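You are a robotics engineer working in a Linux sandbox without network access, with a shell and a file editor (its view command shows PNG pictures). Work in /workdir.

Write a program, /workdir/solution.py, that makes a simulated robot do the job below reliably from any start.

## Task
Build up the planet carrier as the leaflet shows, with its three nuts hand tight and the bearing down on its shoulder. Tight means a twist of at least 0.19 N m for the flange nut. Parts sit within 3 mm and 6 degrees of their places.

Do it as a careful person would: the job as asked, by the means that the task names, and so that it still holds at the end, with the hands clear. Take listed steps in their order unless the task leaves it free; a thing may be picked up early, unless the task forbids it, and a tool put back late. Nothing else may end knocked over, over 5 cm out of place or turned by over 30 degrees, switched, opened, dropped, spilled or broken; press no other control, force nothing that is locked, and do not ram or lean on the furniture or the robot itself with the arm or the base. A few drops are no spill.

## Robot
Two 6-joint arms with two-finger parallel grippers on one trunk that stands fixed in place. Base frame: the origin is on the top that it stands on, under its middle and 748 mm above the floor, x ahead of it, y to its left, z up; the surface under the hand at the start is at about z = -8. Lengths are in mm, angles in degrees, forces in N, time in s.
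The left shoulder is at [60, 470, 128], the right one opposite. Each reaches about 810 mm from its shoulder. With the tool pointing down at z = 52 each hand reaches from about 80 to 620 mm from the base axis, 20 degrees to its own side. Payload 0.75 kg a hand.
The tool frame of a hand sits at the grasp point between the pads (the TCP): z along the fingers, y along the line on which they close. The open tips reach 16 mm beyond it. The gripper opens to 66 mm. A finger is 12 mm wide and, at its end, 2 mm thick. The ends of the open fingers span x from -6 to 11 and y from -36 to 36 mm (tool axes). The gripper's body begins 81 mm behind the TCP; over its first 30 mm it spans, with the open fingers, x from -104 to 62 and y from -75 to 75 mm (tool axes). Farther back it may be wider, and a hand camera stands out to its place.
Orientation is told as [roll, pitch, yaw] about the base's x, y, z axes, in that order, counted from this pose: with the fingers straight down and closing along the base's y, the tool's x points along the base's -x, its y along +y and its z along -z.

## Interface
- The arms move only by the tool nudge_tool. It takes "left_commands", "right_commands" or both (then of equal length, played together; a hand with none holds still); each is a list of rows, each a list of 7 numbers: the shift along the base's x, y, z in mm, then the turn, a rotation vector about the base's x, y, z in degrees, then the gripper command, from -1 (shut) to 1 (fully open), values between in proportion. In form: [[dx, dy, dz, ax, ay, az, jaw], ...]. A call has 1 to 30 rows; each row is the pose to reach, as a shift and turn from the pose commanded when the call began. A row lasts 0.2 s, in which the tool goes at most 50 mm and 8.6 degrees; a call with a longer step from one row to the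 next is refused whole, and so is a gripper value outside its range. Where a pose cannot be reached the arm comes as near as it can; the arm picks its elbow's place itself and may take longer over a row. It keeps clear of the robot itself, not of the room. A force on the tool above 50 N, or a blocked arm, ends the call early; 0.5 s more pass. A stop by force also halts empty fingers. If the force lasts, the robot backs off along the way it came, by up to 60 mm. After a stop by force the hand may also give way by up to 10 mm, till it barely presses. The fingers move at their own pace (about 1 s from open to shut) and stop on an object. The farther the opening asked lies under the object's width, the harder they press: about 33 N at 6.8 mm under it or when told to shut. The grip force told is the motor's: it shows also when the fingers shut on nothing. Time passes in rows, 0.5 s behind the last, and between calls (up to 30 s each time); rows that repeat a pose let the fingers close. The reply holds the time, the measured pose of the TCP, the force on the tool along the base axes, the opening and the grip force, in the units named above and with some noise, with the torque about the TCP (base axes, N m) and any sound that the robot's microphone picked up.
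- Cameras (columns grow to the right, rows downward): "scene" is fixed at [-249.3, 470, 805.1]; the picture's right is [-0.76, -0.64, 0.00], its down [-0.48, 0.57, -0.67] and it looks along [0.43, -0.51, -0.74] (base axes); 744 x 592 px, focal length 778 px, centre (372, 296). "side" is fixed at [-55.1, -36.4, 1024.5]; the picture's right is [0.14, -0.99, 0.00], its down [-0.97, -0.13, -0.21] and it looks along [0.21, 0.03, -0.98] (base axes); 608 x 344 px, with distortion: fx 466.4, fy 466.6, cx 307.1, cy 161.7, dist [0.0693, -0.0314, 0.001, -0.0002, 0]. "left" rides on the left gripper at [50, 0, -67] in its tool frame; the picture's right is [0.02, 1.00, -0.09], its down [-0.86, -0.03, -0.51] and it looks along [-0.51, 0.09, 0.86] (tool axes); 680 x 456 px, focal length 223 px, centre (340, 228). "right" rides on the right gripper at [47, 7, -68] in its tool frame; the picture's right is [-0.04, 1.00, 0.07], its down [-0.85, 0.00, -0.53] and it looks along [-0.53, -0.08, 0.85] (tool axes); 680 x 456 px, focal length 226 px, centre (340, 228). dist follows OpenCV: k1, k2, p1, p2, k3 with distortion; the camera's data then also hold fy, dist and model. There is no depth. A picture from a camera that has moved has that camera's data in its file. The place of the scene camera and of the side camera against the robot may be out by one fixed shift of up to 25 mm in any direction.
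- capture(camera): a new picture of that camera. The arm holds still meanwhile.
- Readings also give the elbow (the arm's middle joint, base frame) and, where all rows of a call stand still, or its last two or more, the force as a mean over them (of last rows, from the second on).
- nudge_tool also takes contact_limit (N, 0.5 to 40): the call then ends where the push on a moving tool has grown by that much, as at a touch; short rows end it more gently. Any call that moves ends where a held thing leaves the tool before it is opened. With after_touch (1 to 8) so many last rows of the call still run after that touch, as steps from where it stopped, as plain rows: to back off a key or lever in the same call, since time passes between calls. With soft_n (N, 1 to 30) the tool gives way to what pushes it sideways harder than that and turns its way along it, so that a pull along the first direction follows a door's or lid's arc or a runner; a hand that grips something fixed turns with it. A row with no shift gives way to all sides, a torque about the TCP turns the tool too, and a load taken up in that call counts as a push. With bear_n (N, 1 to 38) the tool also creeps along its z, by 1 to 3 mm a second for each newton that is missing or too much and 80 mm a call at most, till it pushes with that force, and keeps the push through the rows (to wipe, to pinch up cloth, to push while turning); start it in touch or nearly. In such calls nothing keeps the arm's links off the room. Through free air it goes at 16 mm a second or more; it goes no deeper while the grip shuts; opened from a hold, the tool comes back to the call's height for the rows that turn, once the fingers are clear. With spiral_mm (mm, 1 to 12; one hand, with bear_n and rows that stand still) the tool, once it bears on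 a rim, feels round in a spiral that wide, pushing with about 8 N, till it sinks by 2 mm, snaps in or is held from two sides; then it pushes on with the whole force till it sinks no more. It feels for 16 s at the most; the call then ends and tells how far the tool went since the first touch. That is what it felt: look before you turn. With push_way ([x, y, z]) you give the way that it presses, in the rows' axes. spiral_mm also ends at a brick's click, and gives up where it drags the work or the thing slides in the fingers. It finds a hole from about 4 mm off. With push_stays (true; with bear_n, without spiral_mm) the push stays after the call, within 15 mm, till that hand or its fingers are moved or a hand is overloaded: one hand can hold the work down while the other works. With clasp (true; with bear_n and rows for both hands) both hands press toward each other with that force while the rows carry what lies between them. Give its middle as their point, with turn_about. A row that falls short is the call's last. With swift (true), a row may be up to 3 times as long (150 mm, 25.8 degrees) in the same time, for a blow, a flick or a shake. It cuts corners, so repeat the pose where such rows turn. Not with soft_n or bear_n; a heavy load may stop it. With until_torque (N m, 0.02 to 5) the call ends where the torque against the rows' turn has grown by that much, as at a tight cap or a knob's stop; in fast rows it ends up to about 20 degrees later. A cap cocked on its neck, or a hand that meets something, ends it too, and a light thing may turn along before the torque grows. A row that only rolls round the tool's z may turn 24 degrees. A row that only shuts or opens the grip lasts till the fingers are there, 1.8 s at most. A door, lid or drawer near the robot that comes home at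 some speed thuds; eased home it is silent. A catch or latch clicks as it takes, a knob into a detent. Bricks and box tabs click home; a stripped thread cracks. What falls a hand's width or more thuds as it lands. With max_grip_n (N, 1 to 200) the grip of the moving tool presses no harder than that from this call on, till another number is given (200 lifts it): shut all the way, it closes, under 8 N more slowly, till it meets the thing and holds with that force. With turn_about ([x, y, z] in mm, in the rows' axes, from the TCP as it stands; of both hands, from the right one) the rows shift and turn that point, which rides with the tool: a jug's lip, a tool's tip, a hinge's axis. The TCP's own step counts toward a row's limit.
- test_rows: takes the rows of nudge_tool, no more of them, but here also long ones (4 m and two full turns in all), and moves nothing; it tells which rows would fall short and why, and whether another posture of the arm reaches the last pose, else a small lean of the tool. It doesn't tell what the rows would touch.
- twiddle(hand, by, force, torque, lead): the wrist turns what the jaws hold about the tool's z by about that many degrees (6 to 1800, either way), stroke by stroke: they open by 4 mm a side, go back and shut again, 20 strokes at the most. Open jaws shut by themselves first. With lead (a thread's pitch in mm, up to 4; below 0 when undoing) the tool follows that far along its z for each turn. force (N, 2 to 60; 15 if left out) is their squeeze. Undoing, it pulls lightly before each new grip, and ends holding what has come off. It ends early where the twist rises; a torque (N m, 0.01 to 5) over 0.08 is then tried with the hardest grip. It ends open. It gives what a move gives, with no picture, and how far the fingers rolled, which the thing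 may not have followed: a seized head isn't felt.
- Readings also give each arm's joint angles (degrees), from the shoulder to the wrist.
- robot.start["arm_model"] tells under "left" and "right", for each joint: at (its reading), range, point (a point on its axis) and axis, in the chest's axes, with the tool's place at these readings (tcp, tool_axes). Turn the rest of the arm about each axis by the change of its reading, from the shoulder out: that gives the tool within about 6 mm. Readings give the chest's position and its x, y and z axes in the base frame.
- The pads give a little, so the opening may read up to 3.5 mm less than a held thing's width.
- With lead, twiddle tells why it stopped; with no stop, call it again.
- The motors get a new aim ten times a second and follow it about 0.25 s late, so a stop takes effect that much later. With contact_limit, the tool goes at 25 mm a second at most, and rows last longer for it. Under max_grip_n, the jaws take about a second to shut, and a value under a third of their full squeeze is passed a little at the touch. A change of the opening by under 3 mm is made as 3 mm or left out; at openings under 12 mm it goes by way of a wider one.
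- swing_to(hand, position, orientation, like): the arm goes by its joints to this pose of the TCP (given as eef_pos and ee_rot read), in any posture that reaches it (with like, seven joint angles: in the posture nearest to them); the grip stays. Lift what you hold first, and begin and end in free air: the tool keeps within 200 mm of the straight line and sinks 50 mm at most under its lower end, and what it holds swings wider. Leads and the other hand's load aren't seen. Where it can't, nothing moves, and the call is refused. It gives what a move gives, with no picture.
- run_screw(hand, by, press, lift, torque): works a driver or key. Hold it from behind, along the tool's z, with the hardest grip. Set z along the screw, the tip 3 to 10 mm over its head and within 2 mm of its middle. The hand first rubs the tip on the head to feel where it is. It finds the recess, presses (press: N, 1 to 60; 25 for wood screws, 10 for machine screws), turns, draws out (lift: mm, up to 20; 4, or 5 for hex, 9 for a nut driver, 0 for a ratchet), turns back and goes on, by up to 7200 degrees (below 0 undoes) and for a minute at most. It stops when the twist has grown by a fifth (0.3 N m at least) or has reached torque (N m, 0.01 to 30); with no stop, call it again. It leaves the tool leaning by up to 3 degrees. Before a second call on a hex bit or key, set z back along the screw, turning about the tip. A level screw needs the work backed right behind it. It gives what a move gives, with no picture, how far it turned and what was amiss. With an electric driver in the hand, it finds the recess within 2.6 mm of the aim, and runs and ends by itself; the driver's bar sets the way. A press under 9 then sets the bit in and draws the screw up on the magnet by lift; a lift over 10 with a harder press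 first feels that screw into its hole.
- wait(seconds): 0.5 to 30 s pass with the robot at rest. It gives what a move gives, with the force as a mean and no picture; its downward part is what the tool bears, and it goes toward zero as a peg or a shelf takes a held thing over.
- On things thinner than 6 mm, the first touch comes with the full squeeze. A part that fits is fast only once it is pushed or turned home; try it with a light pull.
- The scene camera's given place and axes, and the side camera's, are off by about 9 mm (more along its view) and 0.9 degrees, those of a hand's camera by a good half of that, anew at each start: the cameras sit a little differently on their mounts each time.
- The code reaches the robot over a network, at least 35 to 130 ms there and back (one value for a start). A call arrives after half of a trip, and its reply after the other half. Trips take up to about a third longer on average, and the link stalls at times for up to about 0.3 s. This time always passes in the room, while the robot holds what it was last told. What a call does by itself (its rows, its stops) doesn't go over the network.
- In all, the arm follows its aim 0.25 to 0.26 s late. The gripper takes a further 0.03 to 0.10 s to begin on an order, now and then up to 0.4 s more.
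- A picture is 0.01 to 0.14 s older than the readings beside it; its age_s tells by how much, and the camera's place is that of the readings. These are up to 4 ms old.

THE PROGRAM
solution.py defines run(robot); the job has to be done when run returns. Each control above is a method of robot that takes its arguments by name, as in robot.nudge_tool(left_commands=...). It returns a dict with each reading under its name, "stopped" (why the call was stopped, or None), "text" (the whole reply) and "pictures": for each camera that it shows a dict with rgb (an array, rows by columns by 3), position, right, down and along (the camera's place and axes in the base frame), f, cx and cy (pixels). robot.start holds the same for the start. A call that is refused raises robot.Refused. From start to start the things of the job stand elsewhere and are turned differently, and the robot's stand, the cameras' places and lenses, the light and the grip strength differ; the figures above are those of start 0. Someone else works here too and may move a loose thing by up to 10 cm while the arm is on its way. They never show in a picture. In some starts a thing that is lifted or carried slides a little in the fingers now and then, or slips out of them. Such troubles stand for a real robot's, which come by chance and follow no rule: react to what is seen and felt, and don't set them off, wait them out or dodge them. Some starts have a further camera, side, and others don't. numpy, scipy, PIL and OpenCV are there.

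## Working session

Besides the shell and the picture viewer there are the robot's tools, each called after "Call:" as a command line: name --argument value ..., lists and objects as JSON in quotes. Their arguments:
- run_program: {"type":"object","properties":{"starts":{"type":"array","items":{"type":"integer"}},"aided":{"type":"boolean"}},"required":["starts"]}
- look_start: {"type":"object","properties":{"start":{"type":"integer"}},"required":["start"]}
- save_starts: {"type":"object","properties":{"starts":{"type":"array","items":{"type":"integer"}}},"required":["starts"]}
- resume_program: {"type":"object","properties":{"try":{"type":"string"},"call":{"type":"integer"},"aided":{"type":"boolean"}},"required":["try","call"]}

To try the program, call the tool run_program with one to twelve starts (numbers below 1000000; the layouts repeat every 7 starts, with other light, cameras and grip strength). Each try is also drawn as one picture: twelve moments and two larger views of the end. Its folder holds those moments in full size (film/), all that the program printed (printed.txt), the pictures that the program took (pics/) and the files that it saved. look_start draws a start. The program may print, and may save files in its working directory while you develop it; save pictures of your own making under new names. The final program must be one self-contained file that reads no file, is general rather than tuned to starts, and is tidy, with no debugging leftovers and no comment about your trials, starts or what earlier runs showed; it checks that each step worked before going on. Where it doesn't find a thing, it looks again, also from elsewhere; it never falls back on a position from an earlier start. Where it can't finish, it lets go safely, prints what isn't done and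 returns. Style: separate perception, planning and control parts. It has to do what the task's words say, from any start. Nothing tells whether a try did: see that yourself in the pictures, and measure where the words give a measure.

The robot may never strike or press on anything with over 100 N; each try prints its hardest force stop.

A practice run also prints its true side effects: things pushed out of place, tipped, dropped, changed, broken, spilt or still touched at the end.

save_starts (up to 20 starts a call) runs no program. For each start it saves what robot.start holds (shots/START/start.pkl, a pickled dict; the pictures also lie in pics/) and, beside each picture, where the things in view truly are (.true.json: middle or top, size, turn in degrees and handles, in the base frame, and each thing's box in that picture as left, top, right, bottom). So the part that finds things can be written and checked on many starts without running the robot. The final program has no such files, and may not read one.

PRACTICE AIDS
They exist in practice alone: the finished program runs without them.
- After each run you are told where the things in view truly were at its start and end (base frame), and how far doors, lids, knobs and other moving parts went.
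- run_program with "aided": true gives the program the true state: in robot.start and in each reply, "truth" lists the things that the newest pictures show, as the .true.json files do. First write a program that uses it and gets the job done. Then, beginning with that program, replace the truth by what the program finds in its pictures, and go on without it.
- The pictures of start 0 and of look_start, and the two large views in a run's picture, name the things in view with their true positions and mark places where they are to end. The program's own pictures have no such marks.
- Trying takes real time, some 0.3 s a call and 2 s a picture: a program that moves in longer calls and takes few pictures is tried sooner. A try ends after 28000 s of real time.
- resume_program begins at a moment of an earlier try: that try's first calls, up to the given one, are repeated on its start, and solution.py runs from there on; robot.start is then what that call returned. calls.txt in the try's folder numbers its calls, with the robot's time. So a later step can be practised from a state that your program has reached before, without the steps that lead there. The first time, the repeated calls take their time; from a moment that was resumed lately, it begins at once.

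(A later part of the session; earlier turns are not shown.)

```bash
cd /workdir && ls -la src dev && wc -l src/* && cat dev/build.sh dev/dev.py dev/job.py
```

```text
dev:
total 176
drwxr-xr-x 3 agent agent  4096 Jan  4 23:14 .
drwxr-xr-x 9 agent agent  4096 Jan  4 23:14 ..
drwxr-xr-x 2 agent agent  4096 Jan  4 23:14 __pycache__
-rwxr-xr-x 1 agent agent   324 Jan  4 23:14 build.sh
-rw-r--r-- 1 agent agent   512 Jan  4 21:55 data.py
-rw-r--r-- 1 agent agent  1620 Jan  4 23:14 dev.py
-rw-r--r-- 1 agent agent  1431 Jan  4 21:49 e1.py
-rw-r--r-- 1 agent agent  1631 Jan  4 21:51 e2.py
-rw-r--r-- 1 agent agent  1816 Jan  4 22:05 e3.py
-rw-r--r-- 1 agent agent  1463 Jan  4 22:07 e4.py
-rw-r--r-- 1 agent agent   696 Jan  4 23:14 job.py
-rw-r--r-- 1 agent agent 70994 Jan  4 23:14 lib.py
-rw-r--r-- 1 agent agent  1801 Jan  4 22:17 m1.py
-rw-r--r-- 1 agent agent  2737 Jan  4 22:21 m2.py
-rw-r--r-- 1 agent agent  1192 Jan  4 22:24 m3.py
-rw-r--r-- 1 agent agent  1329 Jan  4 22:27 m4.py
-rw-r--r-- 1 agent agent   828 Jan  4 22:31 m5.py
-rw-r--r-- 1 agent agent  2216 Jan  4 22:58 m6.py
-rw-r--r-- 1 agent agent  2462 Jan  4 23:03 m7.py
-rw-r--r-- 1 agent agent   573 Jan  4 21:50 mont.py
-rw-r--r-- 1 agent agent  2309 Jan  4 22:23 off.py
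-rw-r--r-- 1 agent agent  3579 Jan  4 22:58 pk.py
-rw-r--r-- 1 agent agent   666 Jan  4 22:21 res.py
-rw-r--r-- 1 agent agent  6329 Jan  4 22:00 v0.py
-rw-r--r-- 1 agent agent  2004 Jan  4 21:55 xbase.py
-rw-r--r-- 1 agent agent   918 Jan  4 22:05 xkin.py

src:
total 92
drwxr-xr-x 2 agent agent  4096 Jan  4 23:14 .
drwxr-xr-x 9 agent agent  4096 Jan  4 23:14 ..
-rw-r--r-- 1 agent agent  2862 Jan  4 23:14 00_head.py
-rw-r--r-- 1 agent agent  8510 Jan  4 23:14 10_shapes.py
-rw-r--r-- 1 agent agent  6122 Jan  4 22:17 20_kin.py
-rw-r--r-- 1 agent agent 12111 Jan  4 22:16 30_vision.py
-rw-r--r-- 1 agent agent 10711 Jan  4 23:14 40_scene.py
-rw-r--r-- 1 agent agent  9942 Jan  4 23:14 50_plan.py
-rw-r--r-- 1 agent agent  6917 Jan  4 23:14 60_arm.py
-rw-r--r-- 1 agent agent 15821 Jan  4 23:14 70_job.py
  107 src/00_head.py
  195 src/10_shapes.py
  137 src/20_kin.py
  232 src/30_vision.py
  203 src/40_scene.py
  193 src/50_plan.py
  148 src/60_arm.py
  344 src/70_job.py
 1559 total
#!/bin/bash
# build.sh            -> release build (no #dev lines) ; build.sh dev/dev.py dev/job.py -> dev build
cd /workdir
cat src/*.py | grep -v '#dev$' > dev/lib.py
if [ $# = 0 ]; then cp dev/lib.py solution.py; else cat src/*.py "$@" > solution.py; fi
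python3 -m py_compile solution.py dev/lib.py && rm -rf __pycache__


# ---- dev harness ----
import pickle, time, os, sys, traceback
np.set_printoptions(precision=2,suppress=True,linewidth=220)
LOG=[];NPIC=[0]
def P(*a): print(*a,file=open("dbg.txt","a"))
class Spy:
    def __init__(s,r):
        s._r=r; s.start=r.start; s.Refused=r.Refused; s.n=0; s.truth=None; LOG.append(('start',None,s._strip(r.start)))
    def _strip(s,r):
        d={k:v for k,v in r.items() if k!='pictures'}
        d['pictures']={c:dict(p) for c,p in (r.get('pictures') or {}).items()}
        return d
    def __getattr__(s,name):
        def f(**k):
            r=getattr(s._r,name)(**k); s.n+=1; LOG.append((name,k,s._strip(r))); s.last=r if 'time_s' in r else getattr(s,'__dict__').get('last')
            if r.get('truth'): s.truth=r['truth']
            return r
        return f
_vi=View.__init__
def _vinit(s,picture,*a):
    _vi(s,picture,*a); s.rgb=np.asarray(picture['rgb']); s.n=len(LOG)-1
View.__init__=_vinit
def draw(view,parts,name,k=2):
    im=cv2.resize(np.ascontiguousarray(view.rgb[...,::-1]),None,fx=k,fy=k,interpolation=cv2.INTER_CUBIC)
    for p in parts:
        pts,_=view.edges_of(p,parts)
        if len(pts):
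            for u in (view.project(pts)+.5)*k-.5: cv2.circle(im,tuple(int(v) for v in np.round(u*8)),8,(0,255,0),-1,cv2.LINE_AA,3)
    os.makedirs('ov',exist_ok=True); cv2.imwrite(f'ov/{view.n:04d}_{name}.jpg',im)
def errs(ch): return ch.errors/np.repeat([DEG,DEG,1,DEG,1,1,DEG],3)
def run(robot):
    spy=Spy(robot)
    try: main(spy)
    except Exception: P(traceback.format_exc()); print(traceback.format_exc()[-90:])
    finally: pickle.dump(LOG,open('log.pkl','wb'))
def savestate(J):
    S=J.scene
    pickle.dump(([(a.chain.errors,a.chain.told_mount.R,a.chain.told_mount.p,a.aim) for a in J.arms],S.table,S.scale,[(p.shape.name,p.pose.R,p.pose.p) for p in S.parts],J.robot.start['arm_model']),open('state.pkl','wb'))
def dev_bearings(J,W,V):
    S=J.scene; savestate(J)
    for p in S.parts: P('found',p.shape.name,p.pose.p,round(agreement(p,[v for v in V+W if v.faces(p)],S.parts),2))
    P('scale',S.scale,'table',S.table,'n',len(W),len(V),'call',J.robot.n)
    for a in J.arms: P('errs',errs(a.chain))
    P('misfit',np.array([S.misfit(w) for w in W]))
    if len(S.parts)<15: print('only',len(S.parts))
def main(robot):
    J=Job(robot); J.run(); P('DONE')
```

```bash
cd /workdir && cat src/00_head.py src/10_shapes.py src/20_kin.py
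```

```text
"""Builds up the planet carrier: pins, bushes, gears, cover, bearing and nuts.

The file has these parts: geometry, the parts' shapes, kinematics, perception, planning, control
and the job itself.  Lengths are in mm and angles in radians unless a name says otherwise.
"""
import copy
import itertools
from typing import NamedTuple

import cv2
import numpy as np

DEG = np.pi / 180
HANDS = ("left", "right")
UP = np.array([0.0, 0.0, 1.0])


class Failure(Exception):
    """A step did not work."""


# ==================================================================================================
# Geometry
# ==================================================================================================

def rotation(vector):
    return cv2.Rodrigues(np.asarray(vector, float))[0]


def rotation_vector(matrix):
    return cv2.Rodrigues(np.asarray(matrix, float))[0].ravel()


def unit(vector):
    return vector / np.linalg.norm(vector, axis=-1, keepdims=True)


def heading(angle):
    return np.array([np.cos(angle), np.sin(angle), 0.0])


def azimuth(vector):
    return np.arctan2(vector[1], vector[0])


def wrap(angle, period=2 * np.pi):
    return (angle + period / 2) % period - period / 2


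def apart(a, b):
    """Distance as seen from above."""
    return np.linalg.norm((np.asarray(a) - b)[..., :2], axis=-1)


def box_points(xs, ys, zs):
    return np.array(list(itertools.product(xs, ys, zs)), float)


def swing(axes, pivots, point):
    """Shift of `point` and turn (6 rows) for a unit turn about each axis through its pivot."""
    return np.vstack([np.cross(axes, point - pivots).T, np.transpose(axes)])


def slide(directions):
    """Shift and turn (6 rows) for a unit shift along each direction."""
    return np.vstack([np.transpose(directions), np.zeros((3, len(directions)))])


class Pose:
    """A rigid placement: rotation matrix R and position p."""

    def __init__(self, R, p):
        self.R = np.array(R, float)
        self.p = np.array(p, float)

    @staticmethod
    def upright(p, yaw=0.0):
        return Pose(rotation(UP * yaw), p)

    def __matmul__(self, other):
        return Pose(self.R @ other.R, self.apply(other.p))

    def apply(self, points):
        return np.asarray(points, float) @ self.R.T + self.p

    def inverse(self):
        return Pose(self.R.T, -self.R.T @ self.p)

    def shifted(self, shift):
        return Pose(self.R, self.p + shift)

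    def stepped(self, step):
        """Shifted by step[:3] and turned about its own origin by step[3:]."""
        return Pose(rotation(step[3:]) @ self.R, self.p + step[:3])

    def step_to(self, other):
        return np.r_[other.p - self.p, rotation_vector(other.R @ self.R.T)]

    @property
    def yaw(self):
        return azimuth(self.R[:, 0])

    @property
    def tilt(self):
        return np.arccos(np.clip(self.R[2, 2], -1, 1))


# ==================================================================================================
# Shapes of the parts and of the gripper
# ==================================================================================================

PIN_CIRCLE = 41.35
STUD_CIRCLE = 52.37
PLATE_TOP = 13.1
POST_TOP = 38.6
STUD_TOP = 61.0
FLANGE_TOP = 2.6
COVER_TOP = 5.0
SHOULDER_TOP = 20.3
NUT_FLATS = 17.6


def ring(radius, z, count, centre=(0.0, 0.0)):
    """Points and tangents of a level circle."""
    angle = (np.arange(count) + 0.5) * 2 * np.pi / count
    outward = np.c_[np.cos(angle), np.sin(angle), np.zeros(count)]
    return np.r_[centre, z] + radius * outward, np.cross(UP, outward)


def polygon(radii, degrees, z, fractions):
    """Points and tangents of a level polygon whose corners are given in polar form."""
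    corners = np.c_[radii * np.cos(degrees * DEG), radii * np.sin(degrees * DEG), z + 0 * degrees]
    sides = np.roll(corners, -1, axis=0) - corners
    return (np.vstack([corners + sides * f for f in fractions]),
            np.vstack([unit(sides)] * len(fractions)))


def three(radius, degrees):
    return [radius * heading((degrees + 120 * i) * DEG)[:2] for i in range(3)]


PIN_PLACES = three(PIN_CIRCLE, 0)
STUD_PLACES = three(STUD_CIRCLE, 60)


class Shape:
    """A kind of part at nominal size, with its origin in the middle of its foot.

    rims:   its sharp edges, as points with tangents
    solids: upright cylinders (x, y, radius, bottom, top) that make up its body
    marks:  rings (radius, height, weight) by which it is spotted; a negative weight means teeth
    period: the turn after which it looks the same, None if it is round
    """

    def __init__(self, name, rims, solids, marks, period=None, smooth=True):
        self.name, self.rims, self.marks, self.period = name, rims, marks, period
        self.solids = np.array(solids, float)
        self.walls = [s for s in self.solids if smooth and s[4] - s[3] > 14]
        self.radius = self.solids[:, 2].max()
        self.height = self.solids[:, 4].max()

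    def joined(self, other, place):
        """This shape with another one mounted on it; edges that turn with that one are left out."""
        whole = copy.copy(self)
        if other.period in (None, self.period):
            whole.rims = self.rims + [(points + place, tangents) for points, tangents in other.rims]
        whole.solids = np.vstack([self.solids, other.solids + np.r_[place[:2], 0, [place[2]] * 2]])
        whole.height = whole.solids[:, 4].max()
        return whole

    def outline(self, eye):
        """Points and tangents of the rims and of the walls' silhouettes as seen from `eye`."""
        curves = list(self.rims)
        for x, y, radius, bottom, top in self.walls:
            toward = eye[:2] - (x, y)
            if np.hypot(*toward) < 1.5 * radius:
                continue
            levels = np.outer(bottom + (top - bottom) * np.linspace(0.1, 0.9, 8), UP)
            for side in (1, -1):
                angle = azimuth(toward) + side * np.arccos(radius / np.hypot(*toward))
                curves.append((levels + (x, y, 0) + radius * heading(angle), np.tile(UP, (8, 1))))
        return np.vstack([c[0] for c in curves]), np.vstack([c[1] for c in curves])

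    def hides(self, points, eye, margin):
        """Which points lie behind or inside the body, grown by `margin`, as seen from `eye`."""
        x, y, radius, bottom, top = self.solids.T
        ray = eye - points
        rise = np.where(np.abs(ray[:, 2:]) < 1e-6, 1e-6, ray[:, 2:])
        low = np.clip((bottom - margin - points[:, 2:]) / rise, 0, 1)
        high = np.clip((top + margin - points[:, 2:]) / rise, 0, 1)
        first, last = np.minimum(low, high), np.maximum(low, high)
        dx, dy = x - points[:, :1], y - points[:, 1:2]
        run = ray[:, :1] ** 2 + ray[:, 1:2] ** 2 + 1e-9
        nearest = np.clip((dx * ray[:, :1] + dy * ray[:, 1:2]) / run, first, last)
        miss = np.hypot(dx - nearest * ray[:, :1], dy - nearest * ray[:, 1:2])
        return ((last > first) & (miss < radius + margin)).any(axis=1)


CARRIER = Shape(
    "carrier",
    [ring(66, PLATE_TOP, 120), ring(66, 0, 120), ring(12.45, PLATE_TOP, 32)]
    + [ring(8.62, PLATE_TOP, 24, c) for c in PIN_PLACES]
    + [ring(r, z, n, c) for c in STUD_PLACES
       for r, z, n in ((9.96, PLATE_TOP, 24), (9.96, POST_TOP, 24), (4.22, 60.76, 16))],
    [(0, 0, 66, 0, PLATE_TOP)]
    + [(*c, 9.96, PLATE_TOP, POST_TOP) for c in STUD_PLACES]
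    + [(*c, 5.15, POST_TOP, 60.76) for c in STUD_PLACES],
    [(66, PLATE_TOP, 2), (12.45, PLATE_TOP, 1)], period=120 * DEG)
COVER = Shape(
    "cover",
    [ring(65.18, COVER_TOP, 120), ring(65.18, 0, 120), ring(15.85, COVER_TOP, 36),
     ring(15.85, SHOULDER_TOP, 36), ring(12.6, 37.3, 36)]
    + [ring(8.39, COVER_TOP, 24, c) for c in PIN_PLACES]
    + [ring(5.39, COVER_TOP, 20, c) for c in STUD_PLACES],
    [(0, 0, 65.18, 0, COVER_TOP), (0, 0, 15.85, COVER_TOP, SHOULDER_TOP),
     (0, 0, 12.4, SHOULDER_TOP, 37.3)],
    [(65.18, COVER_TOP, 2), (12.4, 37.3, 1)], period=120 * DEG)
PIN = Shape(
    "pin", [ring(7.63, 42.2, 24), ring(7.69, 0.5, 24)], [(0, 0, 7.69, 0, 42.2)], [(7.5, 42.2, 1)])
BUSH = Shape(
    "bush", [ring(10.5, 23.9, 32), ring(7.6, 23.9, 24), ring(16.18, FLANGE_TOP, 40)],
    [(0, 0, 16.18, 0, FLANGE_TOP), (0, 0, 10.54, FLANGE_TOP, 23.9)],
    [(10.5, 23.9, 1), (7.6, 23.9, 1), (16.18, FLANGE_TOP, 1)])
TEETH = 23
GEAR = Shape(
    "gear",
    [ring(11.6, 22.0, 48),
     polygon(np.tile([20.6, 23.0, 25.0, 25.0, 23.0, 20.6], TEETH),
             np.add.outer(np.arange(TEETH) * 360 / TEETH, [-4.8, -3.9, -1.6, 1.6, 3.9, 4.8]).ravel(),
             22.0, [0.5])],
    [(0, 0, 25.0, 0, 22.0)], [(11.3, 22.0, 1), (22.6, 22.0, -1)], period=2 * np.pi / TEETH,
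    smooth=False)
BEARING = Shape(
    "bearing", [ring(r, 11.75, 40) for r in (23.37, 19.98, 16.09, 12.46)] + [ring(23.37, 0, 40)],
    [(0, 0, 23.37, 0, 11.75)], [(r, 11.75, 1) for r in (23.37, 19.98, 16.09, 12.46)])
NUT = Shape(
    "nut",
    [ring(4.84, 12.65, 20), ring(11.0, 1.1, 32),
     polygon(NUT_FLATS / np.sqrt(3), np.arange(6) * 60.0, 12.65, [0.2, 0.4, 0.6, 0.8])],
    [(0, 0, 11.0, 0, 1.1), (0, 0, 10.1, 1.1, 12.65)],
    [(4.84, 12.65, 1), (9.3, 12.65, 1), (11.0, 1.1, 0.5)], period=60 * DEG)

KIT = {CARRIER: 1, COVER: 1, BEARING: 1, GEAR: 3, BUSH: 3, NUT: 3, PIN: 3}


class Fitting(NamedTuple):
    """One step of the leaflet, at nominal size."""
    shape: Shape
    places: list  # where on the carrier these parts go
    entry: float  # height of the part's foot when it meets its counterpart
    seat: float  # height of its foot when it is home
    width: float  # its width where it is gripped
    tips: float  # height of the gripping fingertips above its foot
    face: tuple  # the opening and the height at which fingertips can press it home


LEAFLET = [Fitting(PIN, PIN_PLACES, 14, 2, 16, 23, (0, 43)),
           Fitting(BUSH, PIN_PLACES, 45, 14, 21.5, 7, (26, 3)),
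           Fitting(GEAR, PIN_PLACES, 39, 17, 50, 6, (32, 22)),
           Fitting(COVER, [(0, 0)], 61, 40, 25, 25, (28, 22)),
           Fitting(NUT, STUD_PLACES, 61, 46, 17, 4, (19, 1.5)),
           Fitting(BEARING, [(0, 0)], 79, 62, 47, 3, (29, 12))]

# One finger's silhouette in the hand's own camera, in tool axes, y counted from its pad.
FINGER = np.array([(22, 70, -52), (18, 50, -30), (14, 27, -21), (13.9, 11.59, -10),
                   (8.89, 0.37, 15.1), (8.89, 0, 15.1), (-1.26, 0, 15.1), (-21.35, 5.62, -40),
                   (-43.3, 11.75, -100), (-43.3, 150, -100), (22, 150, -52)], float)
FINGER_EDGES = ((3, 4, 14), (5, 6, 5), (6, 7, 20))
FINGER_TIP = 16.0


def fingers(opening):
    return [(FINGER + (0, opening / 2, 0)) * (1, side, 1) for side in (1, -1)]


class Part:
    """One part: its shape, its pose and the kit's size against the nominal one."""

    def __init__(self, shape, pose, scale):
        self.shape, self.pose, self.scale = shape, pose, scale

    def at(self, pose):
        return Part(self.shape, pose, self.scale)

    def local(self, points):
        return self.pose.inverse().apply(points) / self.scale

    def point(self, local):
        return self.pose.apply(np.multiply(local, self.scale))

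    def hides(self, points, eye, margin):
        return self.shape.hides(self.local(points), self.local(eye), margin)

    @property
    def radius(self):
        return self.shape.radius * self.scale

    @property
    def height(self):
        return self.shape.height * self.scale


# ==================================================================================================
# Kinematics
# ==================================================================================================

MOVING_JOINTS = [0, 1, 3, 4, 5, 6]
FINGERS_DOWN = np.diag([-1.0, 1.0, -1.0])


def tool_pose(position, yaw, lean=0.0, roll=0.0):
    """The tool pointing down; a positive lean turns its camera's view downward."""
    turn = rotation(UP * yaw) @ rotation((0, lean, 0)) @ rotation((roll, 0, 0))
    return Pose(turn @ FINGERS_DOWN, position)


def read_tool(reply, hand):
    roll, pitch, yaw = np.radians(reply[hand + "_ee_rot"])
    return tool_pose(reply[hand + "_eef_pos"], yaw, pitch, roll)


def read_camera(picture):
    axes = np.column_stack([picture["right"], picture["down"], picture["along"]])
    return Pose(rotation(rotation_vector(axes)), picture["position"])


class Chain:
    """One arm: where its motors say that the tool is, and where it truly is.

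    `errors` holds the difference: six joint zeros, the base's shift and turn, three link lengths,
    and the camera's shift and turn on the tool.
    """

    ERROR_SPREAD = np.repeat([0.4 * DEG, 2.5 * DEG, 3.0, 0.3 * DEG, 0.5, 5.0, 0.4 * DEG], 3)

    def __init__(self, model, chest):
        self.axes = unit(np.array(model["axis"])[MOVING_JOINTS])
        self.pivots = np.array(model["point"])[MOVING_JOINTS] + chest
        self.rest = np.radians(model["at"])[MOVING_JOINTS]
        self.limits = np.radians(model["range"])[MOVING_JOINTS]
        self.rest_tool = Pose(rotation(rotation_vector(np.transpose(model["tool_axes"]))),
                              np.add(model["tcp"], chest))
        self.shoulder = self.pivots[1]
        self.errors = np.zeros(len(self.ERROR_SPREAD))
        self.told_mount = None

    def _links(self, q):
        placed, axes, pivots = Pose.upright((0, 0, 0)), [], []
        for axis, pivot, angle in zip(self.axes, self.pivots, q - self.rest):
            axes.append(placed.R @ axis)
            pivots.append(placed.apply(pivot))
            turn = rotation(axis * angle)
            placed = placed @ Pose(turn, pivot - turn @ pivot)
        return placed @ self.rest_tool, np.array(axes), np.array(pivots)

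    @staticmethod
    def _link_ways(tool, pivots):
        return unit(np.array([pivots[2] - pivots[1], pivots[4] - pivots[2], tool.p - pivots[4]]))

    def told_tool(self, q):
        return self._links(q)[0]

    def tool(self, q):
        tool, _, pivots = self._links(q + self.errors[:6])
        turn = rotation(self.errors[9:12])
        base = Pose(turn, self.errors[6:9] + self.shoulder - turn @ self.shoulder)
        return base @ tool.shifted(self.errors[12:15] @ self._link_ways(tool, pivots))

    def mount(self):
        return self.told_mount.stepped(self.errors[15:])

    def camera(self, q):
        return self.tool(q) @ self.mount()

    def jacobian(self, q, point):
        _, axes, pivots = self._links(q + self.errors[:6])
        return swing(axes, pivots + self.errors[6:9], point)

    def error_jacobian(self, q):
        """How the camera shifts and turns with each of the errors."""
        tool, axes, pivots = self._links(q + self.errors[:6])
        eye = tool.apply(self.mount().p)
        return np.hstack([swing(axes, pivots, eye), slide(np.eye(3)),
                          swing(np.eye(3), self.shoulder, eye), slide(self._link_ways(tool, pivots)),
                          slide(tool.R.T), swing(tool.R.T, eye, eye)])

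    def joints_of(self, told, angles):
        """Joint angles, sharpened by the tool's pose as read."""
        tool, axes, pivots = self._links(angles)
        weight = np.repeat([1.0, 1 / DEG], 3)
        rows = np.vstack([swing(axes, pivots, tool.p) * weight[:, None], np.eye(6) / DEG])
        wanted = np.r_[tool.step_to(told) * weight, np.zeros(6)]
        return angles + np.linalg.lstsq(rows, wanted, rcond=None)[0]

    def solve(self, goal, seed=None):
        """Joint angles that truly put the tool at `goal`, or None if there are none."""
        q = self._first_guess(goal) if seed is None else seed.copy()
        for _ in range(25):
            tool = self.tool(q)
            miss = tool.step_to(goal)
            if np.abs(miss[:3]).max() < 0.02 and np.abs(miss[3:]).max() < 0.01 * DEG:
                within = (q > self.limits[:, 0] + 3 * DEG) & (q < self.limits[:, 1] - 3 * DEG)
                return q if within.all() else None
            step = np.linalg.lstsq(self.jacobian(q, tool.p), miss, rcond=None)[0]
            q = q + step / max(1.0, np.abs(step).max() / 0.4)
            q[5] = wrap(q[5])
        return None

    def path(self, q, waypoints, stride, turn):
        """Joint angles along straight lines through the waypoints; None if one is out of reach."""
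        path = []
        for goal in waypoints:
            start, end = self.tool(q), self.solve(goal)
            if end is None:
                return None
            spun = (end - q)[[0, 5]] @ np.sign(self._links(q)[1][[0, 5], 2])
            spun += wrap(goal.yaw - start.yaw - spun)
            tipped = rotation_vector(rotation(-UP * spun) @ goal.R @ start.R.T)
            count = 1 + int(max(np.linalg.norm(goal.p - start.p) / stride,
                                np.linalg.norm(tipped + UP * spun) / turn))
            for share in np.arange(1, count) / count:
                pose = Pose(rotation(UP * spun * share) @ rotation(tipped * share) @ start.R,
                            start.p + share * (goal.p - start.p))
                blend = q + share * (end - q)
                on_line = self.solve(pose, blend)
                path.append(blend if on_line is None else on_line)
            path.append(end)
            q = end
        return path

    def _first_guess(self, goal):
        q = np.radians([0.0, 10.0, 100.0, 0.0, 70.0, 0.0])
        swung = azimuth(goal.p - self.shoulder) - azimuth(self.told_tool(q).p - self.shoulder)
        q[0] = wrap(swung) * self.axes[0, 2]
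        tool, axes, _ = self._links(q)
        q[5] = wrap(goal.yaw - tool.yaw) * np.sign(axes[5, 2])
        return q
```

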